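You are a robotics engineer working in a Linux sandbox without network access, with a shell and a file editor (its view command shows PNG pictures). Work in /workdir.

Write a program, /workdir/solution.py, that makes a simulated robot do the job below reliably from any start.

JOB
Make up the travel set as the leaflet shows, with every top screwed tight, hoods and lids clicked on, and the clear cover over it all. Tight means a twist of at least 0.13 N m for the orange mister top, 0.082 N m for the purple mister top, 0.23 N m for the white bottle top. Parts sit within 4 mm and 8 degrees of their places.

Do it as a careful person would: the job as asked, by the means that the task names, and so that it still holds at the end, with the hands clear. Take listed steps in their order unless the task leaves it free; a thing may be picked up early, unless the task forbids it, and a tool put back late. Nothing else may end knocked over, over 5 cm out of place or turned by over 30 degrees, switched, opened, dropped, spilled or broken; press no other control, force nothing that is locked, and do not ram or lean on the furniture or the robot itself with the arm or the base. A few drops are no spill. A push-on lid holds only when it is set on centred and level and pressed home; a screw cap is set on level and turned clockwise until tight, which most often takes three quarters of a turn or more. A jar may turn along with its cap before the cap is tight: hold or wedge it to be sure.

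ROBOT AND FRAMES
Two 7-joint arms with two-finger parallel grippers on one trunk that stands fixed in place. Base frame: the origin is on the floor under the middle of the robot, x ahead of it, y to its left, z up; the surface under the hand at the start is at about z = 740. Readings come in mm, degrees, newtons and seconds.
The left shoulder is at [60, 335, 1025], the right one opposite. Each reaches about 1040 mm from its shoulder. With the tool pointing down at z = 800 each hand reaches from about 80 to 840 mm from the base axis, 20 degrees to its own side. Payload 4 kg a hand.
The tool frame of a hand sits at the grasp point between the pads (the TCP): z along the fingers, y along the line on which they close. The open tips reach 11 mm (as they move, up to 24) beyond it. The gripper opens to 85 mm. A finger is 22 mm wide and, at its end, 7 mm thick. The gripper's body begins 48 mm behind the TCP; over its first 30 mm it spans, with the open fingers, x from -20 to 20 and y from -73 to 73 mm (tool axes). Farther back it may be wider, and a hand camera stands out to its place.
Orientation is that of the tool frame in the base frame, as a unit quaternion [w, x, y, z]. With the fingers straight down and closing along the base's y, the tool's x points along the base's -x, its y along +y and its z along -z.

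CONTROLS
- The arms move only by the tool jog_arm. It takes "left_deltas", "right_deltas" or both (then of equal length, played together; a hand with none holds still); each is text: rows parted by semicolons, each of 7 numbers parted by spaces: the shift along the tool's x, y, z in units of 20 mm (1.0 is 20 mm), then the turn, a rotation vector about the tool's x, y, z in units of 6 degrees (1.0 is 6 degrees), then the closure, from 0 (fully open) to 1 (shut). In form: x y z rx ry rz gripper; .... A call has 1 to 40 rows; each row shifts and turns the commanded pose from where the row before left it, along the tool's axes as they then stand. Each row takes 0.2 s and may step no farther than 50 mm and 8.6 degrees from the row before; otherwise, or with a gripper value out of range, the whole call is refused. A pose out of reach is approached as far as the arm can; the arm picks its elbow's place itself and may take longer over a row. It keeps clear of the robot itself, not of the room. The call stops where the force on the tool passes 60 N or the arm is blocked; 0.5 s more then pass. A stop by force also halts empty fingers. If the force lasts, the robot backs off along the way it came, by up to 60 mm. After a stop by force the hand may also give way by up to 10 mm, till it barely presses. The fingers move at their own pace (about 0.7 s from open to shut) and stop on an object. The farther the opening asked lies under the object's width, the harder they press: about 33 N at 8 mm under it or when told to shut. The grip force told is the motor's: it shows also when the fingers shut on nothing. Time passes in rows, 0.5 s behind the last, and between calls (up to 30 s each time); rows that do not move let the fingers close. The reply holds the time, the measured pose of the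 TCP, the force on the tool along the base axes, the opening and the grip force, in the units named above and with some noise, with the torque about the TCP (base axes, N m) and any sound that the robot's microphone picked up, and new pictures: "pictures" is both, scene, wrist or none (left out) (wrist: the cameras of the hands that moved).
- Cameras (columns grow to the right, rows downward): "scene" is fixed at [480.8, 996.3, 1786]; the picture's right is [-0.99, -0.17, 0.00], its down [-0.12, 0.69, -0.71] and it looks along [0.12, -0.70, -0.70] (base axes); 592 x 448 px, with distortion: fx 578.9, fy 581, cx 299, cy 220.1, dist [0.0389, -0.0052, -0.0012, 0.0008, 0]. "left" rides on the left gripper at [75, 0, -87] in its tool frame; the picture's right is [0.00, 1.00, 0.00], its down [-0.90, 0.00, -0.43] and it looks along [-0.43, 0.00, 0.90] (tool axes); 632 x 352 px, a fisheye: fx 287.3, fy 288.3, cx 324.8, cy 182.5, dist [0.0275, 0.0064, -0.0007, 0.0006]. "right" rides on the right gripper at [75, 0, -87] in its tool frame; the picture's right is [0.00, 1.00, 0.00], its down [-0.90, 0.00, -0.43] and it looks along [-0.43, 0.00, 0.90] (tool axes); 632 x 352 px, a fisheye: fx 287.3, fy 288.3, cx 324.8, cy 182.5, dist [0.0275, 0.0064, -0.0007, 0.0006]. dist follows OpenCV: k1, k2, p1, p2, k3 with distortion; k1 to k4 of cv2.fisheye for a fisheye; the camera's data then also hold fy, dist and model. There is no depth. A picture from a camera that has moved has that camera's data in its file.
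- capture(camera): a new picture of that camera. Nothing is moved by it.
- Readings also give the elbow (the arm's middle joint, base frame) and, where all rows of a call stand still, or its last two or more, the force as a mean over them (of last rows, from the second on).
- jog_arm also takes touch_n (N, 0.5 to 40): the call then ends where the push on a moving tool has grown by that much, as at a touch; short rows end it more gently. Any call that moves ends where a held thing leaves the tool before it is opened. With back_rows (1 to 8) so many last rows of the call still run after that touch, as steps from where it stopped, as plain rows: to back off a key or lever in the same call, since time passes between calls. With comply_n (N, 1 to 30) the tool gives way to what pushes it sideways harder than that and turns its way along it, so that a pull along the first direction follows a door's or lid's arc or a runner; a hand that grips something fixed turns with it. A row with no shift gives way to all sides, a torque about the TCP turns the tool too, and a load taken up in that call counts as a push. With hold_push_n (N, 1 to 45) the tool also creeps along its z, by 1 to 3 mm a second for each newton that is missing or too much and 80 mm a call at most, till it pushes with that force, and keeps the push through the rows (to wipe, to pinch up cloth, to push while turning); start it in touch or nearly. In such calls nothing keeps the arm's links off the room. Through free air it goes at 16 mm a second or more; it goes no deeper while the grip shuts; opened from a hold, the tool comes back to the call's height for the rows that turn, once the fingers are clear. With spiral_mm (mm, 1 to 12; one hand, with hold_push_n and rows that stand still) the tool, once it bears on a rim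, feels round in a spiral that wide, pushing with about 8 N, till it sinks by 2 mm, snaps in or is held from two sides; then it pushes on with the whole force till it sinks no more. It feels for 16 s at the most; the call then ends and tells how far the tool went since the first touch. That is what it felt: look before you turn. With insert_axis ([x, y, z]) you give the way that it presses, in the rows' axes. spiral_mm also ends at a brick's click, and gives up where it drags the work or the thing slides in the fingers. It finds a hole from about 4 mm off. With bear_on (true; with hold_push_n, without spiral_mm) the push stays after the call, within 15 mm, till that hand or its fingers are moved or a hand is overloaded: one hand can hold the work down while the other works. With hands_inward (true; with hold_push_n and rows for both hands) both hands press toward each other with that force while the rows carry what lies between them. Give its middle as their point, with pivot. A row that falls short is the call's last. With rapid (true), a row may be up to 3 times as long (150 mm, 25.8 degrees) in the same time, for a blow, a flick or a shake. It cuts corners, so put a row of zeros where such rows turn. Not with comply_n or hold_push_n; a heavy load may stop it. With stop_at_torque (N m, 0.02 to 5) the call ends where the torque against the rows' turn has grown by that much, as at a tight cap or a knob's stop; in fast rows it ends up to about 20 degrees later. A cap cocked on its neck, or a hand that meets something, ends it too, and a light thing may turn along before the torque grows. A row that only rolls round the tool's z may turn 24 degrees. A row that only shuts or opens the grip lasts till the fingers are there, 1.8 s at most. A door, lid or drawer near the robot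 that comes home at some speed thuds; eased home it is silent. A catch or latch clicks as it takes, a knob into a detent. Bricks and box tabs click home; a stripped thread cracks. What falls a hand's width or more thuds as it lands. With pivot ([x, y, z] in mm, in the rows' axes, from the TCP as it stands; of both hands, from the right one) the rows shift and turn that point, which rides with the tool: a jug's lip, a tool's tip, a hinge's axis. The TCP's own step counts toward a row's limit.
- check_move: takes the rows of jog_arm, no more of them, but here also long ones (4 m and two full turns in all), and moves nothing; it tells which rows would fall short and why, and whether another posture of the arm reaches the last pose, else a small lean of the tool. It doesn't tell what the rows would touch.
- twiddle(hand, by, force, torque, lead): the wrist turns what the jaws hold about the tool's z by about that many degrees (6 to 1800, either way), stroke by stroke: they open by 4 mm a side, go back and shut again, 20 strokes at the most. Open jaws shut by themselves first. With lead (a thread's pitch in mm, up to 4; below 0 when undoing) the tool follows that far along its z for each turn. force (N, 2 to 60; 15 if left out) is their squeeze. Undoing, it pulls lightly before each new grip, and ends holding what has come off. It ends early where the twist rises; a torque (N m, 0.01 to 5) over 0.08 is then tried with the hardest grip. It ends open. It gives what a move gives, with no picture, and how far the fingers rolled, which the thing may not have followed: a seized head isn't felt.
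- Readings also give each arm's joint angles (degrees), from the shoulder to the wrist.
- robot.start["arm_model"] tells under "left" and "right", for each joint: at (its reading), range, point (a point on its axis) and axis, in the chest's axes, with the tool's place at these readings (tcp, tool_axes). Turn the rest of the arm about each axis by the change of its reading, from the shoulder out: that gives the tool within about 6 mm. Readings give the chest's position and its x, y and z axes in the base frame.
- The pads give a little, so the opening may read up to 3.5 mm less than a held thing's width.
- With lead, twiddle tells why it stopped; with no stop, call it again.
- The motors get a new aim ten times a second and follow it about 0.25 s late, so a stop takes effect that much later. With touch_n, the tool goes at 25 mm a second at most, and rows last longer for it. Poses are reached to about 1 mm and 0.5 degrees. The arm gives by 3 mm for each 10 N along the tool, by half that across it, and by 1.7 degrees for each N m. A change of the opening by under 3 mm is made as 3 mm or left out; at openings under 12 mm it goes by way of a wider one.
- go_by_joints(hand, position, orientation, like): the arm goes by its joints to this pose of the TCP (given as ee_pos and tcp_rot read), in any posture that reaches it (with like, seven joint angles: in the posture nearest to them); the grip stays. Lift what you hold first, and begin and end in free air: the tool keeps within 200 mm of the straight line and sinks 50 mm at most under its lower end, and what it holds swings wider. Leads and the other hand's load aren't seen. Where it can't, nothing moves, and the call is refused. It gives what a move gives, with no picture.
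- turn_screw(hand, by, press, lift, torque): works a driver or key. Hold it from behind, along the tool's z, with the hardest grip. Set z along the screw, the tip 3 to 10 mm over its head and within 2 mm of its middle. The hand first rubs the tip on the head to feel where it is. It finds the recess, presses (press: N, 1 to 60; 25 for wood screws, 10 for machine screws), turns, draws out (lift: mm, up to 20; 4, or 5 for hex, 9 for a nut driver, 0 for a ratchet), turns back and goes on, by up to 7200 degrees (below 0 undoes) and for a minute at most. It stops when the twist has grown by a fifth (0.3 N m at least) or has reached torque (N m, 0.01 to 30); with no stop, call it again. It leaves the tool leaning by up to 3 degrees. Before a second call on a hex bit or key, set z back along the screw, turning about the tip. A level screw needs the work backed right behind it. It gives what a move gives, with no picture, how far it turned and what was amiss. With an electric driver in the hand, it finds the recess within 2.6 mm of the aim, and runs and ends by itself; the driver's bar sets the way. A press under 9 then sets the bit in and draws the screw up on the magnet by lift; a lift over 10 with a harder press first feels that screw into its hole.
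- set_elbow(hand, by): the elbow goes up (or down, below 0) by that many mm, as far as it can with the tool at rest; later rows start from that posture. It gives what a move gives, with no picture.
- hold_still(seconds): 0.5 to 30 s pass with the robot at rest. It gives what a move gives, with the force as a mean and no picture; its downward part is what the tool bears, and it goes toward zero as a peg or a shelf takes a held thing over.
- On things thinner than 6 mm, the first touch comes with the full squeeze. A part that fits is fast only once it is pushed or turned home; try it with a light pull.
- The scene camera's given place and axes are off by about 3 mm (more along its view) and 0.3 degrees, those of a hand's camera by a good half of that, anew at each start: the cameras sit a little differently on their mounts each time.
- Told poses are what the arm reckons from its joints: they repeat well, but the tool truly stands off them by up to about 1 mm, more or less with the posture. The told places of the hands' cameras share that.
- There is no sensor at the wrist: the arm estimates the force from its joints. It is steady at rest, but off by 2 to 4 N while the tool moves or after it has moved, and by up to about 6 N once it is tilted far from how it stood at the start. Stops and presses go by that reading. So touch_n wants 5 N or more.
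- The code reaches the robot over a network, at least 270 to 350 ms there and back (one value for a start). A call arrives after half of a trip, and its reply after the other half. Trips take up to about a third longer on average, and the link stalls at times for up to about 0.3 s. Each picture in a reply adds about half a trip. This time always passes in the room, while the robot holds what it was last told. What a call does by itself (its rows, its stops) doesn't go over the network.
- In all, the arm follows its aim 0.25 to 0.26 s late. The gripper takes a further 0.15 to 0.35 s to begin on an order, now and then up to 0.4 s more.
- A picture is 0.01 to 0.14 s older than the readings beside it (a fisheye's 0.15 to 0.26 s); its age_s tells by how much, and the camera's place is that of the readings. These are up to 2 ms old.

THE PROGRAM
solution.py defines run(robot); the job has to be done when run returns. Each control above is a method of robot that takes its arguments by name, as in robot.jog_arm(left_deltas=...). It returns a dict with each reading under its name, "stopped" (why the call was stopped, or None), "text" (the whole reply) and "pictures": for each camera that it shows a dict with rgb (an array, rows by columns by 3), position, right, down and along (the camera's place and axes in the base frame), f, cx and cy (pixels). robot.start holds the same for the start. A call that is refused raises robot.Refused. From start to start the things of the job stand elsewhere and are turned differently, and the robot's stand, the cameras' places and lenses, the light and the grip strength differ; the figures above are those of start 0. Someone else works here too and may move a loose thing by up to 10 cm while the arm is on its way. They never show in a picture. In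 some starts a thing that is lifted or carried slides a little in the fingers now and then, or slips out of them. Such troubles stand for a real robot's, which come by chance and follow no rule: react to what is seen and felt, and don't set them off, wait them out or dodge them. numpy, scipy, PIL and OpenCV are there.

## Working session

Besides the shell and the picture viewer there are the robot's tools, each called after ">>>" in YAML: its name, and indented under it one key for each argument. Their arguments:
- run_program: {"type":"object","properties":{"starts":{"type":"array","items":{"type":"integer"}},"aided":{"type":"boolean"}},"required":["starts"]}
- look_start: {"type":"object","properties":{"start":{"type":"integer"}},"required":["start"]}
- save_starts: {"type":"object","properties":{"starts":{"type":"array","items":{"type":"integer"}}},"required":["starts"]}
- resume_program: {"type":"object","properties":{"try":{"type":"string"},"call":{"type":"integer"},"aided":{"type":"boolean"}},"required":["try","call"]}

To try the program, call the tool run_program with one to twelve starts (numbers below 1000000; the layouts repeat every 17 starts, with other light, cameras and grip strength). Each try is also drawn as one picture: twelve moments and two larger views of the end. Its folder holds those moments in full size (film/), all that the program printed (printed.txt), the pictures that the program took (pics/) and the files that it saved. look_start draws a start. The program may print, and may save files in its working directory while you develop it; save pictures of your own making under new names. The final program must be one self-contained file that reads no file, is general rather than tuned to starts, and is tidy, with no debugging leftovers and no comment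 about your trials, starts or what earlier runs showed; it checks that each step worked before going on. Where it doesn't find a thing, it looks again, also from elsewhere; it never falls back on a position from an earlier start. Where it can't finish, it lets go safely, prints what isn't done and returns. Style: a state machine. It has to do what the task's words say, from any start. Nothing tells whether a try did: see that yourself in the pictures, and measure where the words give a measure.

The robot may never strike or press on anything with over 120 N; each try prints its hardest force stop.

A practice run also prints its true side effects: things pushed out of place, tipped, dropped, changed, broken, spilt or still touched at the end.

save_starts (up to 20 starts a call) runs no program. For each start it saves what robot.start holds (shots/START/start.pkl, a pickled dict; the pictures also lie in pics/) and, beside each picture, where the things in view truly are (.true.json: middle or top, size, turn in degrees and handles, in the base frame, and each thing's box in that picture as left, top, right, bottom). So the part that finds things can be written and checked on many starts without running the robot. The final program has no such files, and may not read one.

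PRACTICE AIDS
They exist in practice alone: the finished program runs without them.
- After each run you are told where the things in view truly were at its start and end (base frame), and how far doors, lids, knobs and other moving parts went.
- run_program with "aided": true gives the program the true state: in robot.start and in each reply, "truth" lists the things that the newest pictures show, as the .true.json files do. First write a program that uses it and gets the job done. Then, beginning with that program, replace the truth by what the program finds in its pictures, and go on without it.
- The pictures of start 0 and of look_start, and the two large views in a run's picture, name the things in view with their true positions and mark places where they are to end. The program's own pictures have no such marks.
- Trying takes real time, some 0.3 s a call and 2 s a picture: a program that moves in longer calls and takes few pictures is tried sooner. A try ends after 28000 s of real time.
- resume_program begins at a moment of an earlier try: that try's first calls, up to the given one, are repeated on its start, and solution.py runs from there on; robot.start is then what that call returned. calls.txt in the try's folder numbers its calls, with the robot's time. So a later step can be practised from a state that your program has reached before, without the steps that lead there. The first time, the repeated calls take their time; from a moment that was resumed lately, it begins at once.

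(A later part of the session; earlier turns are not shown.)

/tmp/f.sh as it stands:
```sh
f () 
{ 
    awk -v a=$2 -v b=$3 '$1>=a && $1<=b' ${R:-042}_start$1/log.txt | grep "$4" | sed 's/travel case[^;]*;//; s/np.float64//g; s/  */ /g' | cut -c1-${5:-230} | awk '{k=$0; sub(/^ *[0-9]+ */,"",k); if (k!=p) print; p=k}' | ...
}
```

>>> run_program:
  starts: [38,39,40,41,42,43,44,45,46,47,48,49]
  aided: true

```text
start 38: the program ran to its end; ended at 2345 s after 867 calls; force stops 0; side effects: none; picture: runs/045_start38/film.png
truly, at the start (base frame, mm): travel case middle [721.0, 49.0, 755.0], turned -97.0 degrees; mister bottle middle [680.0, -155.0, 785.0], turned -94.0 degrees; mister bottle middle [625.0, -159.0, 785.0], turned -86.0 degrees; green squeeze bottle middle [543.0, 35.0, 783.0], turned -102.0 degrees; yellow squeeze bottle middle [580.0, -87.0, 783.0], turned -78.0 degrees; pink squeeze bottle middle [565.0, -25.0, 783.0], turned -88.0 degrees; cream pot middle [550.0, 208.0, 755.0], turned -103.0 degrees; cream pot middle [578.0, 137.0, 755.0], turned -104.0 degrees; travel funnel middle [551.0, 278.0, 767.0], turned -85.0 degrees; dropper middle [769.0, -368.0, 788.0], turned -92.0 degrees; cream spatula middle [771.0, -318.0, 785.0], turned -92.0 degrees; case cover middle [741.0, 430.0, 806.0], turned -16.0 degrees; orange mister top middle [774.0, -253.0, 803.0], turned -92.0 degrees; orange mister hood middle [669.0, -244.0, 752.0], turned -128.0 degrees; purple mister top middle [776.0, -198.0, 803.0], turned -92.0 degrees; purple mister hood middle [649.0, -360.0, 752.0], turned -116.0 degrees
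truly, at the end (base frame, mm): travel case middle [726.0, 47.0, 755.0], turned -97.0 degrees; mister bottle middle [771.0, 162.0, 793.0], turned -73.0 degrees; mister bottle middle [765.0, 103.0, 793.0], turned -36.0 degrees; green squeeze bottle middle [758.0, 44.0, 791.0], turned -92.0 degrees; yellow squeeze bottle middle [750.0, -16.0, 791.0], turned -64.0 degrees; pink squeeze bottle middle [743.0, -75.0, 791.0], turned -93.0 degrees; cream pot middle [701.0, 97.0, 773.0], turned -109.0 degrees; cream pot middle [709.0, 162.0, 773.0], turned -97.0 degrees; travel funnel middle [693.0, 29.0, 785.0], turned -94.0 degrees; dropper middle [687.0, -28.0, 790.0], turned -64.0 degrees; cream spatula middle [682.0, -71.0, 787.0], turned -108.0 degrees; case cover middle [726.0, 47.0, 827.0], turned -97.0 degrees; orange mister top middle [771.0, 162.0, 809.0], turned -159.0 degrees; orange mister hood middle [771.0, 162.0, 854.0], turned -98.0 degrees; purple mister top middle [765.0, 103.0, 809.0], turned -158.0 degrees; purple mister hood middle [765.0, 103.0, 854.0], turned -81.0 degrees
left | 0 | cpu 103 |   43 !! DROP 1 [ 625. -158.  752.] |  338 !! DROP 9 [ 521. -200.  752.] |  434 !! DROP 10 [ 545. -267.  752.] |  688 !! TROUBLE insert the funnel does not go in |  688 !! put_aside funnel at well 8 deliver |  713 !! TROUBLE insert the funnel does not go in |  713 !! put_aside funnel at well 8 deliver |  774 !! DROP 18 [ 763. -302.  831.]

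start 39: the program ran to its end; ended at 2265 s after 875 calls; force stops 0; side effects: none; picture: runs/045_start39/film.png
truly, at the start (base frame, mm): travel case middle [729.0, 42.0, 755.0], turned -96.0 degrees; mister bottle middle [610.0, -110.0, 785.0], turned -82.0 degrees; mister bottle middle [651.0, -229.0, 785.0], turned -65.0 degrees; green squeeze bottle middle [595.0, 80.0, 783.0], turned -96.0 degrees; yellow squeeze bottle middle [537.0, -98.0, 783.0], turned -124.0 degrees; pink squeeze bottle middle [569.0, -9.0, 783.0], turned -59.0 degrees; cream pot middle [536.0, 196.0, 755.0], turned -78.0 degrees; cream pot middle [603.0, 144.0, 755.0], turned -105.0 degrees; travel funnel middle [568.0, 275.0, 767.0], turned -86.0 degrees; dropper middle [751.0, -391.0, 788.0], turned -79.0 degrees; cream spatula middle [741.0, -342.0, 785.0], turned -79.0 degrees; case cover middle [667.0, 423.0, 806.0], turned 2.0 degrees; orange mister top middle [729.0, -278.0, 803.0], turned -79.0 degrees; orange mister hood middle [566.0, -298.0, 752.0], turned -107.0 degrees; purple mister top middle [718.0, -224.0, 803.0], turned -79.0 degrees; purple mister hood middle [635.0, -391.0, 752.0], turned -106.0 degrees
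truly, at the end (base frame, mm): travel case middle [726.0, 39.0, 755.0], turned -95.0 degrees; mister bottle middle [768.0, 156.0, 793.0], turned -72.0 degrees; mister bottle middle [763.0, 97.0, 793.0], turned -11.0 degrees; green squeeze bottle middle [757.0, 37.0, 791.0], turned -99.0 degrees; yellow squeeze bottle middle [751.0, -24.0, 791.0], turned -90.0 degrees; pink squeeze bottle middle [747.0, -83.0, 791.0], turned -62.0 degrees; cream pot middle [700.0, 88.0, 773.0], turned -62.0 degrees; cream pot middle [705.0, 154.0, 773.0], turned -99.0 degrees; travel funnel middle [693.0, 20.0, 785.0], turned -106.0 degrees; dropper middle [688.0, -37.0, 790.0], turned -49.0 degrees; cream spatula middle [684.0, -82.0, 787.0], turned -96.0 degrees; case cover middle [725.0, 39.0, 827.0], turned -95.0 degrees; orange mister top middle [768.0, 156.0, 809.0], turned -147.0 degrees; purple mister top middle [763.0, 97.0, 809.0], turned -145.0 degrees; purple mister hood middle [763.0, 97.0, 854.0], turned -69.0 degrees; white bottle top middle [757.0, 37.0, 832.0], turned -176.0 degrees
left | 0 | cpu 97 |   41 !! DROP 1 [ 653. -227.  752.] |   92 !! DROP 2 [595.  80. 752.] |  571 !! DROP 11 [ 521. -247.  752.] |  666 !! DROP 12 [603. 144. 752.]

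start 40: the program ran to its end; ended at 3584 s after 1412 calls; force stops 0; side effects: none; picture: runs/045_start40/film.png
truly, at the start (base frame, mm): travel case middle [703.0, 33.0, 755.0], turned -85.0 degrees; mister bottle middle [657.0, -184.0, 785.0], turned -106.0 degrees; mister bottle middle [641.0, -245.0, 785.0], turned -121.0 degrees; green squeeze bottle middle [567.0, 25.0, 783.0], turned -100.0 degrees; yellow squeeze bottle middle [573.0, -126.0, 783.0], turned -60.0 degrees; pink squeeze bottle middle [521.0, -55.0, 783.0], turned -86.0 degrees; cream pot middle [549.0, 204.0, 755.0], turned -125.0 degrees; cream pot middle [581.0, 116.0, 755.0], turned -85.0 degrees; travel funnel middle [577.0, 276.0, 767.0], turned -83.0 degrees; dropper middle [724.0, -354.0, 788.0], turned -92.0 degrees; cream spatula middle [726.0, -304.0, 785.0], turned -92.0 degrees; case cover middle [673.0, 421.0, 806.0], turned -11.0 degrees; orange mister top middle [728.0, -239.0, 803.0], turned -92.0 degrees; orange mister hood middle [658.0, -297.0, 752.0], turned -79.0 degrees; purple mister top middle [730.0, -184.0, 803.0], turned -92.0 degrees; purple mister hood middle [542.0, -343.0, 752.0], turned -107.0 degrees
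truly, at the end (base frame, mm): travel case middle [706.0, 33.0, 755.0], turned -84.0 degrees; mister bottle middle [725.0, 154.0, 793.0], turned -71.0 degrees; mister bottle middle [732.0, 95.0, 793.0], turned -99.0 degrees; green squeeze bottle middle [737.0, 35.0, 791.0], turned -126.0 degrees; yellow squeeze bottle middle [742.0, -24.0, 791.0], turned -60.0 degrees; pink squeeze bottle middle [749.0, -84.0, 791.0], turned -82.0 degrees; cream pot middle [671.0, 76.0, 773.0], turned -140.0 degrees; cream pot middle [664.0, 140.0, 773.0], turned -79.0 degrees; travel funnel middle [587.0, -61.0, 754.0], turned -170.0 degrees; dropper middle [684.0, -50.0, 790.0], turned -66.0 degrees; cream spatula middle [688.0, -95.0, 787.0], turned -85.0 degrees; case cover middle [674.0, 428.0, 806.0], turned -10.0 degrees; orange mister top middle [725.0, 154.0, 809.0], turned -154.0 degrees; orange mister hood middle [725.0, 154.0, 854.0], turned -44.0 degrees; purple mister top middle [732.0, 95.0, 809.0], turned -160.0 degrees; purple mister hood middle [732.0, 95.0, 854.0], turned -69.0 degrees
left | 0 | cpu 279 |   43 !! DROP 1 [ 642. -245.  752.] |   96 !! DROP 2 [648.  18. 782.] |  355 !! DROP 8 [ 543. -342.  752.] |  417 !! DROP 9 [693.  19. 821.] |  600 !! TROUBLE choose no hand has room or reach for the white bottle top |  621 !! TROUBLE inspect no white bottle top is where one seemed to be |  642 !! TROUBLE choose no hand has room or reach for the white bottle top |  663 !! TROUBLE choose no hand has room or reach for the white bottle top |  684 !! TROUBLE choose no hand has room or reach for the white bottle top |  705 !! TROUBLE choose no hand has room or reach for the white bottle top |  726 !! TROUBLE choose no hand has room or reach for the white bottle top |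  747 !! TROUBLE choose no hand has room or reach for the white bottle top

start 41: the program ran to its end; ended at 2660 s after 883 calls; force stops 0; side effects: none; picture: runs/045_start41/film.png
truly, at the start (base frame, mm): travel case middle [737.0, 54.0, 755.0], turned -99.0 degrees; mister bottle middle [609.0, -157.0, 785.0], turned -94.0 degrees; mister bottle middle [626.0, -222.0, 785.0], turned -108.0 degrees; green squeeze bottle middle [598.0, 34.0, 783.0], turned -109.0 degrees; yellow squeeze bottle middle [550.0, -133.0, 783.0], turned -98.0 degrees; pink squeeze bottle middle [598.0, -47.0, 783.0], turned -108.0 degrees; cream pot middle [531.0, 190.0, 755.0], turned -97.0 degrees; cream pot middle [590.0, 100.0, 755.0], turned -82.0 degrees; travel funnel middle [543.0, 252.0, 767.0], turned -90.0 degrees; dropper middle [757.0, -338.0, 788.0], turned -74.0 degrees; cream spatula middle [744.0, -290.0, 785.0], turned -74.0 degrees; case cover middle [790.0, 397.0, 806.0], turned -1.0 degrees; orange mister top middle [726.0, -227.0, 803.0], turned -74.0 degrees; orange mister hood middle [634.0, -284.0, 752.0], turned -100.0 degrees; purple mister top middle [712.0, -174.0, 803.0], turned -74.0 degrees; purple mister hood middle [748.0, -397.0, 752.0], turned -92.0 degrees
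truly, at the end (base frame, mm): travel case middle [738.0, 54.0, 755.0], turned -99.0 degrees; mister bottle middle [591.0, -108.0, 757.0], turned 103.0 degrees; mister bottle middle [786.0, 167.0, 793.0], turned -77.0 degrees; green squeeze bottle middle [767.0, 49.0, 791.0], turned -112.0 degrees; yellow squeeze bottle middle [760.0, -10.0, 791.0], turned -65.0 degrees; pink squeeze bottle middle [749.0, -69.0, 791.0], turned -97.0 degrees; cream pot middle [714.0, 105.0, 773.0], turned -99.0 degrees; cream pot middle [723.0, 169.0, 773.0], turned -71.0 degrees; travel funnel middle [704.0, 36.0, 785.0], turned -104.0 degrees; dropper middle [695.0, -21.0, 790.0], turned -50.0 degrees; cream spatula middle [688.0, -65.0, 787.0], turned -98.0 degrees; case cover middle [797.0, 413.0, 806.0], turned -3.0 degrees; orange mister top middle [786.0, 167.0, 809.0], turned 87.0 degrees; orange mister hood middle [786.0, 167.0, 854.0], turned -65.0 degrees; purple mister top middle [724.0, -177.0, 803.0], turned -127.0 degrees; purple mister hood middle [748.0, -397.0, 752.0], turned -92.0 degrees
left | 0 | cpu 269 |   23 !! DROP 0 [644. -65. 783.] |   91 !! TROUBLE choose no hand has room or reach for the mister bottle |  113 !! TROUBLE choose no hand has room or reach for the mister bottle |  135 !! TROUBLE choose no hand has room or reach for the mister bottle |  157 !! TROUBLE choose no hand has room or reach for the mister bottle |  179 !! TROUBLE choose no hand has room or reach for the mister bottle |  201 !! TROUBLE choose no hand has room or reach for the mister bottle |  223 !! TROUBLE choose no hand has room or reach for the mister bottle |  245 !! TROUBLE choose no hand has room or reach for the mister bottle |  245 !! GIVEUP mister bottle at well 2 |  336 !! DROP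 5 [ 730. -164.  899.] |  476 !! DROP 9 [638. -69. 782.]

start 42: the program ran to its end; ended at 2598 s after 939 calls; force stops 0; side effects: none; picture: runs/045_start42/film.png
truly, at the start (base frame, mm): travel case middle [673.0, 38.0, 755.0], turned -91.0 degrees; mister bottle middle [674.0, -182.0, 785.0], turned -86.0 degrees; mister bottle middle [640.0, -252.0, 785.0], turned -88.0 degrees; green squeeze bottle middle [562.0, 24.0, 783.0], turned -96.0 degrees; yellow squeeze bottle middle [528.0, -110.0, 783.0], turned -79.0 degrees; pink squeeze bottle middle [558.0, -42.0, 783.0], turned -100.0 degrees; cream pot middle [561.0, 195.0, 755.0], turned -93.0 degrees; cream pot middle [531.0, 113.0, 755.0], turned -107.0 degrees; travel funnel middle [542.0, 279.0, 767.0], turned -81.0 degrees; dropper middle [760.0, -351.0, 788.0], turned -115.0 degrees; cream spatula middle [781.0, -305.0, 785.0], turned -115.0 degrees; case cover middle [743.0, 418.0, 806.0], turned -2.0 degrees; orange mister top middle [808.0, -246.0, 803.0], turned -115.0 degrees; orange mister hood middle [676.0, -304.0, 752.0], turned -70.0 degrees; purple mister top middle [831.0, -196.0, 803.0], turned -115.0 degrees; purple mister hood middle [654.0, -385.0, 752.0], turned -98.0 degrees
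truly, at the end (base frame, mm): travel case middle [674.0, 40.0, 755.0], turned -91.0 degrees; mister bottle middle [706.0, 159.0, 793.0], turned -69.0 degrees; mister bottle middle [706.0, 99.0, 793.0], turned -83.0 degrees; green squeeze bottle middle [705.0, 39.0, 791.0], turned -60.0 degrees; yellow squeeze bottle middle [704.0, -21.0, 791.0], turned -31.0 degrees; pink squeeze bottle middle [704.0, -80.0, 791.0], turned -67.0 degrees; cream pot middle [643.0, 152.0, 773.0], turned -103.0 degrees; cream pot middle [644.0, 86.0, 773.0], turned -114.0 degrees; travel funnel middle [643.0, 18.0, 785.0], turned -85.0 degrees; dropper middle [642.0, -40.0, 790.0], turned -100.0 degrees; cream spatula middle [641.0, -85.0, 787.0], turned -91.0 degrees; case cover middle [673.0, 39.0, 827.0], turned -91.0 degrees; orange mister top middle [706.0, 159.0, 809.0], turned 178.0 degrees; purple mister top middle [706.0, 99.0, 809.0], turned 163.0 degrees; purple mister hood middle [706.0, 99.0, 854.0], turned -59.0 degrees; white bottle top middle [705.0, 39.0, 832.0], turned 172.0 degrees
left | 0 | cpu 152 |   47 !! DROP 1 [ 641. -253.  752.] |  120 !! DROP 3 [ 527. -111.  752.] |  170 !! DROP 4 [ 666. -120.  782.] |  368 !! TROUBLE grip the fingers did not close on the orange hood |  572 !! DROP 11 [ 551. -326.  752.] |  718 !! TROUBLE aim the left arm stopped: stopped in row 7 (left hand): the held thing left the tool; the comm |  842 !! TROUBLE insert the funnel does not go in |  842 !! put_aside funnel at well 8 deliver

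start 43: the program ran to its end; ended at 2193 s after 821 calls; force stops 0; side effects: none; picture: runs/045_start43/film.png
truly, at the start (base frame, mm): travel case middle [668.0, 26.0, 755.0], turned -91.0 degrees; mister bottle middle [646.0, -170.0, 785.0], turned -99.0 degrees; mister bottle middle [615.0, -245.0, 785.0], turned -86.0 degrees; green squeeze bottle middle [558.0, 48.0, 783.0], turned -83.0 degrees; yellow squeeze bottle middle [532.0, -100.0, 783.0], turned -85.0 degrees; pink squeeze bottle middle [559.0, -32.0, 783.0], turned -91.0 degrees; cream pot middle [550.0, 185.0, 755.0], turned -72.0 degrees; cream pot middle [539.0, 109.0, 755.0], turned -99.0 degrees; travel funnel middle [565.0, 286.0, 767.0], turned -87.0 degrees; dropper middle [764.0, -387.0, 788.0], turned -80.0 degrees; cream spatula middle [756.0, -338.0, 785.0], turned -80.0 degrees; case cover middle [778.0, 405.0, 806.0], turned 8.0 degrees; orange mister top middle [745.0, -274.0, 803.0], turned -80.0 degrees; orange mister hood middle [661.0, -282.0, 752.0], turned -84.0 degrees; purple mister top middle [735.0, -219.0, 803.0], turned -80.0 degrees; purple mister hood middle [645.0, -357.0, 752.0], turned -89.0 degrees
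truly, at the end (base frame, mm): travel case middle [673.0, 26.0, 755.0], turned -90.0 degrees; mister bottle middle [703.0, 146.0, 793.0], turned -73.0 degrees; mister bottle middle [704.0, 86.0, 793.0], turned -66.0 degrees; green squeeze bottle middle [704.0, 26.0, 791.0], turned -98.0 degrees; yellow squeeze bottle middle [705.0, -33.0, 791.0], turned -56.0 degrees; pink squeeze bottle middle [704.0, -93.0, 791.0], turned -116.0 degrees; cream pot middle [642.0, 138.0, 773.0], turned -74.0 degrees; cream pot middle [643.0, 72.0, 773.0], turned -98.0 degrees; travel funnel middle [642.0, 5.0, 785.0], turned -111.0 degrees; dropper middle [642.0, -54.0, 790.0], turned -50.0 degrees; cream spatula middle [642.0, -99.0, 787.0], turned -91.0 degrees; case cover middle [673.0, 26.0, 827.0], turned -90.0 degrees; orange mister top middle [703.0, 146.0, 809.0], turned -146.0 degrees; purple mister top middle [704.0, 86.0, 809.0], turned -144.0 degrees; purple mister hood middle [704.0, 86.0, 854.0], turned -52.0 degrees; white bottle top middle [704.0, 26.0, 832.0], turned -111.0 degrees
left | 0 | cpu 98 |   41 !! DROP 1 [ 622. -203.  752.] |  244 !! DROP 6 [ 734. -218.  898.] |  506 !! DROP 11 [ 636. -185.  752.] |  658 !! TROUBLE approach the pot lid is not where it was seen |  750 !! DROP 18 [ 752. -336.  780.]

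start 44: the program ran to its end; ended at 2883 s after 1002 calls; force stops 0; side effects: none; picture: runs/045_start44/film.png
truly, at the start (base frame, mm): travel case middle [708.0, 54.0, 755.0], turned -77.0 degrees; mister bottle middle [626.0, -175.0, 785.0], turned -73.0 degrees; mister bottle middle [632.0, -254.0, 785.0], turned -110.0 degrees; green squeeze bottle middle [530.0, 40.0, 783.0], turned -91.0 degrees; yellow squeeze bottle middle [537.0, -133.0, 783.0], turned -80.0 degrees; pink squeeze bottle middle [562.0, -36.0, 783.0], turned -100.0 degrees; cream pot middle [538.0, 190.0, 755.0], turned -87.0 degrees; cream pot middle [560.0, 112.0, 755.0], turned -85.0 degrees; travel funnel middle [583.0, 296.0, 767.0], turned -92.0 degrees; dropper middle [832.0, -332.0, 788.0], turned -59.0 degrees; cream spatula middle [806.0, -289.0, 785.0], turned -59.0 degrees; case cover middle [701.0, 440.0, 806.0], turned 2.0 degrees; orange mister top middle [773.0, -234.0, 803.0], turned -59.0 degrees; orange mister hood middle [607.0, -306.0, 752.0], turned -115.0 degrees; purple mister top middle [745.0, -186.0, 803.0], turned -59.0 degrees; purple mister hood middle [609.0, -348.0, 752.0], turned -91.0 degrees
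truly, at the end (base frame, mm): travel case middle [711.0, 54.0, 755.0], turned -77.0 degrees; mister bottle middle [716.0, 178.0, 793.0], turned -53.0 degrees; mister bottle middle [729.0, 119.0, 793.0], turned -100.0 degrees; green squeeze bottle middle [742.0, 60.0, 791.0], turned -104.0 degrees; yellow squeeze bottle middle [756.0, 2.0, 791.0], turned -53.0 degrees; pink squeeze bottle middle [768.0, -57.0, 791.0], turned -114.0 degrees; cream pot middle [657.0, 156.0, 773.0], turned -88.0 degrees; cream pot middle [671.0, 92.0, 773.0], turned -86.0 degrees; travel funnel middle [687.0, 26.0, 785.0], turned -114.0 degrees; dropper middle [698.0, -31.0, 790.0], turned -18.0 degrees; cream spatula middle [709.0, -75.0, 787.0], turned -80.0 degrees; case cover middle [702.0, 448.0, 806.0], turned 2.0 degrees; orange mister top middle [716.0, 178.0, 809.0], turned -152.0 degrees; orange mister hood middle [716.0, 178.0, 854.0], turned -70.0 degrees; purple mister top middle [729.0, 119.0, 809.0], turned -146.0 degrees; purple mister hood middle [729.0, 119.0, 854.0], turned -39.0 degrees
left | 0 | cpu 284 |   61 !! DROP 1 [ 633. -255.  752.] |  157 !! DROP 4 [676. -65. 781.] |  395 !! DROP 9 [663. -20. 782.] |  633 !! TROUBLE approach the cream pot is not where it was seen |  703 !! DROP 14 [619. 196. 794.] |  896 !! GIVEUP pot lid at well 6

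start 45: the program ran to its end; ended at 2420 s after 890 calls; force stops 0; side effects: none; picture: runs/045_start45/film.png
truly, at the start (base frame, mm): travel case middle [730.0, 60.0, 755.0], turned -92.0 degrees; mister bottle middle [676.0, -160.0, 785.0], turned -80.0 degrees; mister bottle middle [684.0, -258.0, 785.0], turned -89.0 degrees; green squeeze bottle middle [612.0, 65.0, 783.0], turned -89.0 degrees; yellow squeeze bottle middle [566.0, -129.0, 783.0], turned -84.0 degrees; pink squeeze bottle middle [610.0, -36.0, 783.0], turned -120.0 degrees; cream pot middle [556.0, 213.0, 755.0], turned -97.0 degrees; cream pot middle [576.0, 137.0, 755.0], turned -104.0 degrees; travel funnel middle [550.0, 279.0, 767.0], turned -83.0 degrees; dropper middle [743.0, -348.0, 788.0], turned -95.0 degrees; cream spatula middle [747.0, -298.0, 785.0], turned -95.0 degrees; case cover middle [741.0, 446.0, 806.0], turned -6.0 degrees; orange mister top middle [753.0, -233.0, 803.0], turned -95.0 degrees; orange mister hood middle [555.0, -205.0, 752.0], turned -110.0 degrees; purple mister top middle [757.0, -179.0, 803.0], turned -95.0 degrees; purple mister hood middle [683.0, -395.0, 752.0], turned -54.0 degrees
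truly, at the end (base frame, mm): travel case middle [730.0, 59.0, 755.0], turned -91.0 degrees; mister bottle middle [764.0, 178.0, 793.0], turned 22.0 degrees; mister bottle middle [762.0, 118.0, 793.0], turned -59.0 degrees; green squeeze bottle middle [762.0, 58.0, 791.0], turned -88.0 degrees; yellow squeeze bottle middle [760.0, -2.0, 791.0], turned -58.0 degrees; pink squeeze bottle middle [759.0, -62.0, 791.0], turned -87.0 degrees; cream pot middle [701.0, 105.0, 773.0], turned -102.0 degrees; cream pot middle [702.0, 172.0, 773.0], turned -97.0 degrees; travel funnel middle [700.0, 37.0, 785.0], turned -99.0 degrees; dropper middle [697.0, -21.0, 790.0], turned -67.0 degrees; cream spatula middle [697.0, -66.0, 787.0], turned -91.0 degrees; case cover middle [731.0, 58.0, 827.0], turned -91.0 degrees; orange mister top middle [764.0, 178.0, 809.0], turned -159.0 degrees; purple mister top middle [762.0, 118.0, 809.0], turned -132.0 degrees; purple mister hood middle [762.0, 118.0, 854.0], turned -16.0 degrees; white bottle top middle [762.0, 58.0, 832.0], turned -116.0 degrees
left | 0 | cpu 112 |   23 !! DROP 0 [700.  52. 782.] |  155 !! DROP 4 [699. -85. 782.] |  273 !! DROP 6 [736.  -3. 913.] |  449 !! DROP 8 [ 682. -395.  752.]

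start 46: the program ran to its end; ended at 2615 s after 940 calls; force stops 0; side effects: none; picture: runs/045_start46/film.png
truly, at the start (base frame, mm): travel case middle [722.0, 63.0, 755.0], turned -92.0 degrees; mister bottle middle [741.0, -138.0, 785.0], turned -103.0 degrees; mister bottle middle [606.0, -211.0, 785.0], turned -88.0 degrees; green squeeze bottle middle [612.0, 36.0, 783.0], turned -84.0 degrees; yellow squeeze bottle middle [542.0, -94.0, 783.0], turned -107.0 degrees; pink squeeze bottle middle [601.0, -49.0, 783.0], turned -102.0 degrees; cream pot middle [560.0, 211.0, 755.0], turned -102.0 degrees; cream pot middle [600.0, 125.0, 755.0], turned -58.0 degrees; travel funnel middle [531.0, 299.0, 767.0], turned -89.0 degrees; dropper middle [740.0, -383.0, 788.0], turned -106.0 degrees; cream spatula middle [754.0, -335.0, 785.0], turned -106.0 degrees; case cover middle [668.0, 426.0, 806.0], turned -6.0 degrees; orange mister top middle [773.0, -273.0, 803.0], turned -106.0 degrees; orange mister hood middle [678.0, -291.0, 752.0], turned -77.0 degrees; purple mister top middle [788.0, -220.0, 803.0], turned -106.0 degrees; purple mister hood middle [653.0, -337.0, 752.0], turned -117.0 degrees
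truly, at the end (base frame, mm): travel case middle [723.0, 59.0, 755.0], turned -92.0 degrees; mister bottle middle [758.0, 177.0, 793.0], turned -80.0 degrees; mister bottle middle [757.0, 118.0, 793.0], turned -37.0 degrees; green squeeze bottle middle [754.0, 57.0, 791.0], turned -90.0 degrees; yellow squeeze bottle middle [753.0, -2.0, 791.0], turned -87.0 degrees; pink squeeze bottle middle [750.0, -62.0, 791.0], turned -88.0 degrees; cream pot middle [695.0, 105.0, 773.0], turned -92.0 degrees; cream pot middle [696.0, 172.0, 773.0], turned -52.0 degrees; travel funnel middle [692.0, 38.0, 785.0], turned -135.0 degrees; dropper middle [690.0, -20.0, 790.0], turned -69.0 degrees; cream spatula middle [688.0, -66.0, 787.0], turned -91.0 degrees; case cover middle [724.0, 58.0, 827.0], turned -92.0 degrees; orange mister top middle [758.0, 177.0, 809.0], turned -162.0 degrees; orange mister hood middle [758.0, 177.0, 854.0], turned -44.0 degrees; purple mister top middle [757.0, 118.0, 809.0], turned -172.0 degrees; purple mister hood middle [757.0, 118.0, 854.0], turned -84.0 degrees
left | 0 | cpu 173 |   27 !! DROP 0 [724.  41. 783.] |  100 !! DROP 2 [611.  36. 776.] |  657 !! DROP 15 [645. 165. 800.] |  829 !! DROP 17 [ 739. -383.  779.]

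start 47: the program ran to its end; ended at 3063 s after 1206 calls; force stops 0; side effects: none; picture: runs/045_start47/film.png
truly, at the start (base frame, mm): travel case middle [710.0, 42.0, 755.0], turned -75.0 degrees; mister bottle middle [641.0, -174.0, 785.0], turned -86.0 degrees; mister bottle middle [643.0, -241.0, 785.0], turned -93.0 degrees; green squeeze bottle middle [561.0, 42.0, 783.0], turned -89.0 degrees; yellow squeeze bottle middle [543.0, -118.0, 783.0], turned -118.0 degrees; pink squeeze bottle middle [563.0, -44.0, 783.0], turned -80.0 degrees; cream pot middle [544.0, 194.0, 755.0], turned -95.0 degrees; cream pot middle [528.0, 113.0, 755.0], turned -87.0 degrees; travel funnel middle [535.0, 274.0, 767.0], turned -75.0 degrees; dropper middle [772.0, -375.0, 788.0], turned -69.0 degrees; cream spatula middle [754.0, -328.0, 785.0], turned -69.0 degrees; case cover middle [742.0, 387.0, 806.0], turned 1.0 degrees; orange mister top middle [731.0, -267.0, 803.0], turned -69.0 degrees; orange mister hood middle [626.0, -296.0, 752.0], turned -97.0 degrees; purple mister top middle [712.0, -216.0, 803.0], turned -69.0 degrees; purple mister hood middle [562.0, -390.0, 752.0], turned -84.0 degrees
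truly, at the end (base frame, mm): travel case middle [713.0, 43.0, 755.0], turned -75.0 degrees; mister bottle middle [712.0, 166.0, 793.0], turned -58.0 degrees; mister bottle middle [728.0, 109.0, 793.0], turned -82.0 degrees; green squeeze bottle middle [744.0, 50.0, 791.0], turned 108.0 degrees; yellow squeeze bottle middle [758.0, -7.0, 791.0], turned -93.0 degrees; pink squeeze bottle middle [772.0, -66.0, 791.0], turned -81.0 degrees; cream pot middle [655.0, 143.0, 773.0], turned -96.0 degrees; cream pot middle [671.0, 78.0, 773.0], turned -86.0 degrees; travel funnel middle [689.0, 13.0, 785.0], turned -96.0 degrees; dropper middle [703.0, -43.0, 790.0], turned -41.0 degrees; cream spatula middle [714.0, -86.0, 787.0], turned -75.0 degrees; case cover middle [714.0, 42.0, 827.0], turned -75.0 degrees; orange mister top middle [712.0, 166.0, 809.0], turned -142.0 degrees; orange mister hood middle [712.0, 166.0, 854.0], turned -67.0 degrees; purple mister top middle [728.0, 109.0, 809.0], turned -145.0 degrees; purple mister hood middle [728.0, 109.0, 854.0], turned -76.0 degrees
left | 0 | cpu 134 |   45 !! DROP 1 [ 643. -243.  752.] |   96 !! DROP 2 [696.  23. 776.] |  390 !! DROP 7 [ 626. -297.  752.] |  474 !! DROP 9 [ 582. -149.  752.] |  827 !! TROUBLE insert the funnel does not go in |  827 !! put_aside funnel at well 8 deliver |  854 !! TROUBLE insert the funnel does not go in |  854 !! put_aside funnel at well 8 deliver |  918 !! TROUBLE insert the funnel does not go in |  918 !! put_aside funnel at well 8 deliver | 1058 !! TROUBLE aim the case is not where it was seen | 1058 !! put_aside cover deliver

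start 48: the program ran to its end; ended at 2301 s after 879 calls; force stops 0; side effects: none; picture: runs/045_start48/film.png
truly, at the start (base frame, mm): travel case middle [681.0, 53.0, 755.0], turned -89.0 degrees; mister bottle middle [649.0, -171.0, 785.0], turned -71.0 degrees; mister bottle middle [723.0, -252.0, 785.0], turned -100.0 degrees; green squeeze bottle middle [565.0, 64.0, 783.0], turned -92.0 degrees; yellow squeeze bottle middle [522.0, -127.0, 783.0], turned -94.0 degrees; pink squeeze bottle middle [563.0, -8.0, 783.0], turned -78.0 degrees; cream pot middle [565.0, 208.0, 755.0], turned -96.0 degrees; cream pot middle [543.0, 127.0, 755.0], turned -95.0 degrees; travel funnel middle [549.0, 277.0, 767.0], turned -83.0 degrees; dropper middle [813.0, -360.0, 788.0], turned -104.0 degrees; cream spatula middle [825.0, -311.0, 785.0], turned -104.0 degrees; case cover middle [673.0, 409.0, 806.0], turned -4.0 degrees; orange mister top middle [842.0, -248.0, 803.0], turned -104.0 degrees; orange mister hood middle [607.0, -297.0, 752.0], turned -89.0 degrees; purple mister top middle [855.0, -195.0, 803.0], turned -104.0 degrees; purple mister hood middle [749.0, -395.0, 752.0], turned -64.0 degrees
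truly, at the end (base frame, mm): travel case middle [681.0, 53.0, 755.0], turned -88.0 degrees; mister bottle middle [709.0, 175.0, 793.0], turned -68.0 degrees; mister bottle middle [710.0, 114.0, 793.0], turned -98.0 degrees; green squeeze bottle middle [712.0, 54.0, 791.0], turned -64.0 degrees; yellow squeeze bottle middle [715.0, -6.0, 791.0], turned -115.0 degrees; pink squeeze bottle middle [716.0, -66.0, 791.0], turned -96.0 degrees; cream pot middle [649.0, 99.0, 773.0], turned -42.0 degrees; cream pot middle [647.0, 164.0, 773.0], turned -89.0 degrees; travel funnel middle [651.0, 30.0, 785.0], turned -124.0 degrees; dropper middle [653.0, -27.0, 790.0], turned -75.0 degrees; cream spatula middle [655.0, -72.0, 787.0], turned -88.0 degrees; case cover middle [681.0, 52.0, 827.0], turned -88.0 degrees; orange mister top middle [709.0, 175.0, 809.0], turned 174.0 degrees; orange mister hood middle [709.0, 175.0, 854.0], turned -46.0 degrees; purple mister top middle [710.0, 114.0, 809.0], turned 162.0 degrees; purple mister hood middle [710.0, 114.0, 854.0], turned -24.0 degrees
left | 0 | cpu 95 |   46 !! DROP 1 [ 722. -251.  752.] |  137 !! DROP 4 [593. -30. 782.] |  617 !! DROP 12 [596. 179. 783.] |  760 !! DROP 16 [550. 278. 752.]

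start 49: the program ran to its end; ended at 2327 s after 862 calls; force stops 0; side effects: none; picture: runs/045_start49/film.png
truly, at the start (base frame, mm): travel case middle [733.0, 25.0, 755.0], turned -91.0 degrees; mister bottle middle [621.0, -185.0, 785.0], turned -86.0 degrees; mister bottle middle [638.0, -258.0, 785.0], turned -89.0 degrees; green squeeze bottle middle [549.0, 34.0, 783.0], turned -94.0 degrees; yellow squeeze bottle middle [557.0, -132.0, 783.0], turned -55.0 degrees; pink squeeze bottle middle [620.0, 11.0, 783.0], turned -100.0 degrees; cream pot middle [598.0, 183.0, 755.0], turned -83.0 degrees; cream pot middle [610.0, 108.0, 755.0], turned -94.0 degrees; travel funnel middle [545.0, 266.0, 767.0], turned -128.0 degrees; dropper middle [712.0, -379.0, 788.0], turned -119.0 degrees; cream spatula middle [736.0, -335.0, 785.0], turned -119.0 degrees; case cover middle [713.0, 426.0, 806.0], turned 3.0 degrees; orange mister top middle [767.0, -278.0, 803.0], turned -119.0 degrees; orange mister hood middle [578.0, -293.0, 752.0], turned -89.0 degrees; purple mister top middle [794.0, -230.0, 803.0], turned -119.0 degrees; purple mister hood middle [560.0, -378.0, 752.0], turned -83.0 degrees
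truly, at the end (base frame, mm): travel case middle [736.0, 22.0, 755.0], turned -92.0 degrees; mister bottle middle [772.0, 140.0, 793.0], turned -68.0 degrees; mister bottle middle [770.0, 80.0, 793.0], turned -70.0 degrees; green squeeze bottle middle [767.0, 20.0, 791.0], turned -98.0 degrees; yellow squeeze bottle middle [765.0, -40.0, 791.0], turned -29.0 degrees; pink squeeze bottle middle [761.0, -100.0, 791.0], turned -121.0 degrees; cream pot middle [707.0, 69.0, 773.0], turned -106.0 degrees; cream pot middle [709.0, 135.0, 773.0], turned -90.0 degrees; travel funnel middle [704.0, 1.0, 785.0], turned -155.0 degrees; dropper middle [702.0, -57.0, 790.0], turned -91.0 degrees; cream spatula middle [699.0, -102.0, 787.0], turned -92.0 degrees; case cover middle [736.0, 21.0, 827.0], turned -93.0 degrees; orange mister top middle [772.0, 140.0, 809.0], turned 170.0 degrees; purple mister top middle [770.0, 80.0, 809.0], turned 172.0 degrees; purple mister hood middle [770.0, 80.0, 854.0], turned 97.0 degrees; white bottle top middle [767.0, 20.0, 832.0], turned -121.0 degrees
left | 0 | cpu 104 |   46 !! DROP 1 [ 640. -257.  752.] |  331 !! DROP 8 [ 599. -283.  770.] |  644 !! DROP 14 [713. 251. 752.] |  698 !! DROP 15 [664. 101. 793.]
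```

```bash
cd /workdir/runs; R=045; . /tmp/f.sh; echo 38; f 38 670 730 "jog\|fit\|plan\|==\|TROU\|case" 170 70
```

```text
38
 670 . jog l 1861s [700.9 96.2 796. ] h-44.6 l25.1 r0.0 F [0.0, -0.2, 0.9] o 52.1 0.0 J 
 671 . jog l 1862s [701.5 96.1 826.7] h-44.5 l25.2 r0.1 F [-0.6, -0.2, 1.5] o 52.1 0.0 J 
 671 == check pot lid at well 7
 672 . jog l 1864s [701. 96.5 899.7] h-44.5 l25.2 r0.1 F [0.6, 0.1, 1.2] o 52.1 0.0 J 
 673 . jog l 1867s [700.1 96.4 900.3] h-20.2 l37.2 r-0.1 F [-1.0, -1.4, 1.5] o 67.9 0.0 J 
 673 truth travel case [726, 47] y-97 t0 [740, 770]
 673 case case(725.5,47.2,740.0 y-97.0 ax0.0,0.0) s0.87
 673 fit pot lid(700.4,96.7,779.0 y-97.1 ax0.0,0.0) -> pot lid(701.0,96.6,779.1 y-97.1 ax-0.0,0.0) top [700.99 96.6 790.09] s0.80
 673 == choose funnel at well 8
 673 plan left funnel(550.0,278.0,740.0 y0.0 ax0.0,0.0) take [550. 278. 792.] h-6.6 l25.0 r0.0 leave [692. 29.2 810. ] h-25.8 l25.0 r0.0 Hold(lean=25, height=52, short=0.
 673 == approach funnel at well 8
 674 . jog l 1870s [700.1 96.8 949.1] h-20.2 l37.1 r-0.1 F [-0.9, -0.6, 2.4] o 67.9 0.2 J 
 676 . jog l 1874s [550.1 277.7 950.1] h-6.6 l25.1 r-0.1 F [0.3, -0.1, 1.1] o 23.9 0.0 J 
 676 truth travel funnel [551, 278] y-85 t0 [740, 794]
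 677 . jog l 1876s [550.1 277.9 815.4] h-6.6 l25.1 r-0.1 F [-0.3, -0.8, 2.3] o 23.9 0.0 J 
 677 truth travel funnel [551, 278] y-85 t0 [740, 794]
 677 fit funnel(548.6,281.1,740.0 y0.0 ax0.0,0.0) -> funnel(549.8,279.0,740.0 y0.0 ax-0.0,0.0) top [549.8 279.01 794.02] s0.62
 677 == grip funnel at well 8
 678 . jog l 1878s [549.6 278.3 813.5] h-6.6 l25.1 r-0.2 F [0.0, -0.9, 1.4] o 23.9 0.1 J 
 679 . jog l 1880s [549.7 278.9 791.6] h-6.6 l25.0 r-0.1 F [-0.5, 0.0, 1.3] o 23.9 0.1 J {'touch_n': 8} 
 680 . jog l 1882s [550. 279.2 792.1] h-6.5 l24.6 r0.1 F [-1.1, 0.5, 1.7] o 11.2 29.9 J 
 680 == aim funnel at well 8
 681 . jog l 1883s [549.9 279. 804.3] h-6.5 l24.6 r0.1 F [0.1, 0.0, 1.4] o 11.2 29.9 J 
 682 . jog l 1888s [638.9 55.5 828.3] h-25.4 l25.0 r0.1 F [-0.7, 0.0, 2.1] o 11.2 30.1 J 
 683 . jog l 1889s [638.8 55.6 827.9] h-25.4 l25.0 r0.1 F [-0.9, 0.6, 1.2] o 11.2 29.7 J 
 683 truth travel funnel [640, 55] y-104 t0 [776, 830]
 683 fit funnel(638.9,55.6,775.8 y-18.9 ax-0.3,0.1) -> funnel(639.1,55.0,775.9 y-18.9 ax0.3,-0.0) top [639.33 55. 829.87] s0.81
 683 case case(725.7,46.7,740.0 y-97.0 ax0.0,0.0) s0.91
 683 == insert funnel at well 8
 684 . jog l 1892s [692.7 29.2 829.3] h-25.4 l25.4 r0.1 F [-1.1, -0.4, 1.8] o 11.2 29.8 J 
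 685 . jog l 1893s [691.7 29.3 827.5] h-25.9 l25.4 r0.2 F [-1.1, -0.1, 1.5] o 11.2 29.7 J 
 686 . jog l 1894s [691.8 29.6 823.9] h-25.9 l25.4 r0.2 F [-0.4, -1.1, 1.1] o 11.2 29.6 J 
 687 . jog l 1896s [691.5 29.5 820.8] h-25.9 l25.4 r0.2 F [-1.4, -0.2, 1.6] o 11.2 29.6 J {'touch_n': 6} ["stopped in row 5 (left hand): the force on the tool changed by 
 688 . jog l 1897s [692. 30.2 826.7] h-25.9 l25.4 r0.2 F [-0.3, -1.1, 1.1] o 11.2 28.5 J 
 688 !! TROUBLE insert the funnel does not go in
 688 == recover funnel at well 8
 688 == put_aside funnel at well 8
 688 plan left funnel(549.8,279.0,740.0 y0.0 ax0.0,0.0 ?) take [549.8 279. 792. ] h-6.6 l25.0 r0.0 leave [579.6 40.8 792. ] h-29.6 l25.2 r0.0 VIA funnel(580.0,40.0,740.0 
 688 == set_down funnel at well 8
 689 . jog l 1899s [691.6 30.5 833.1] h-25.9 l25.4 r0.2 F [-0.7, -0.1, 0.6] o 11.2 29.3 J 
 690 . jog l 1903s [578.7 40.3 807.1] h-29.6 l24.8 r-0.3 F [-0.4, -0.1, 1.0] o 11.2 29.7 J 
 691 . jog l 1905s [580. 40.4 792. ] h-29.6 l25.3 r-0.1 F [-0.2, -0.2, 1.0] o 11.2 29.5 J {'touch_n': 6} ["stopped in row 10 (left hand): the force on the tool changed by
 692 . jog l 1907s [579.1 41.1 792. ] h-29.6 l25.3 r-0.1 F [-0.2, 0.0, 1.0] o 18.0 0.2 J 
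 693 . jog l 1908s [579.8 40.8 822.3] h-29.6 l25.2 r-0.0 F [0.6, -0.5, 1.6] o 18.0 0.2 J 
 693 == choose funnel at well 8
 693 == inspect funnel at well 8
 694 . jog l 1911s [580.6 40.6 950.6] h-29.6 l25.2 r-0.0 F [-1.7, -0.7, 1.0] o 18.0 0.1 J 
 696 . jog l 1918s [522.6 71.3 853.5] h-29.4 l46.2 r-0.2 F [-1.3, -0.5, 2.1] o 84.9 0.0 J 
 696 truth travel funnel [580, 41] y-105 t0 [740, 794]
 697 . jog l 1921s [591.7 136.4 854.2] h-29.5 l31.4 r0.1 F [-1.0, -0.1, 1.2] o 84.9 0.1 J 
 697 truth travel funnel [580, 41] y-105 t0 [740, 794]
 698 . jog l 1923s [567.5 46.5 853.7] h-29.6 l18.8 r0.1 F [-0.4, -0.1, 1.6] o 84.9 0.0 J 
 698 truth travel funnel [580, 41] y-105 t0 [740, 794]
 699 . jog l 1926s [502.3 -20.2 854.5] h-29.7 l31.0 r0.2 F [-2.6, -0.5, 2.1] o 84.9 0.2 J 
 699 truth travel funnel [580, 41] y-105 t0 [740, 794]
 699 fit funnel(579.5,40.2,740.2 y-85.3 ax0.3,-0.1) -> funnel(579.5,40.2,740.2 y-85.3 ax0.3,-0.1) top [579.74 40.17 794.24] s0.78
 699 == choose funnel at well 8
 699 plan left funnel(579.6,40.2,740.0 y0.0 ax0.0,0.0) take [579.6 40.2 792. ] h-29.6 l25.0 r0.0 leave [692.2 28.6 810. ] h-25.9 l25.0 r0.0 Hold(lean=25, height=52, short
 699 == approach funnel at well 8
 700 . jog l 1932s [503.1 -20.1 949.6] h-29.7 l31.0 r0.2 F [-1.9, -1.3, 0.7] o 84.9 0.0 J 
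 702 . jog l 1936s [579.8 39.8 950. ] h-29.6 l25.2 r-0.1 F [-1.2, -2.3, 1.4] o 24.5 0.0 J 
 702 truth travel funnel [580, 41] y-105 t0 [740, 794]
 703 . jog l 1939s [578.7 41.2 815.6] h-29.6 l24.9 r0.3 F [-0.7, -0.9, 0.6] o 24.5 0.1 J 
 703 truth travel funnel [580, 41] y-105 t0 [740, 794]
 703 fit funnel(577.8,40.1,740.0 y0.0 ax0.0,0.0) -> funnel(579.5,40.3,740.0 y0.0 ax0.0,-0.0) top [579.54 40.33 793.99] s0.76
 703 == grip funnel at well 8
 704 . jog l 1940s [579.3 41. 814.5] h-29.6 l25.0 r0.3 F [-0.4, -0.8, -0.5] o 24.5 0.1 J 
 705 . jog l 1942s [578.8 41.6 791.8] h-29.6 l24.9 r0.3 F [-2.1, -1.0, 1.2] o 24.5 0.0 J {'touch_n': 8} 
 706 . jog l 1944s [578.9 41.6 791.8] h-29.6 l24.9 r0.3 F [-2.0, -1.5, 1.5] o 10.8 26.0 J 
 706 == aim funnel at well 8
```

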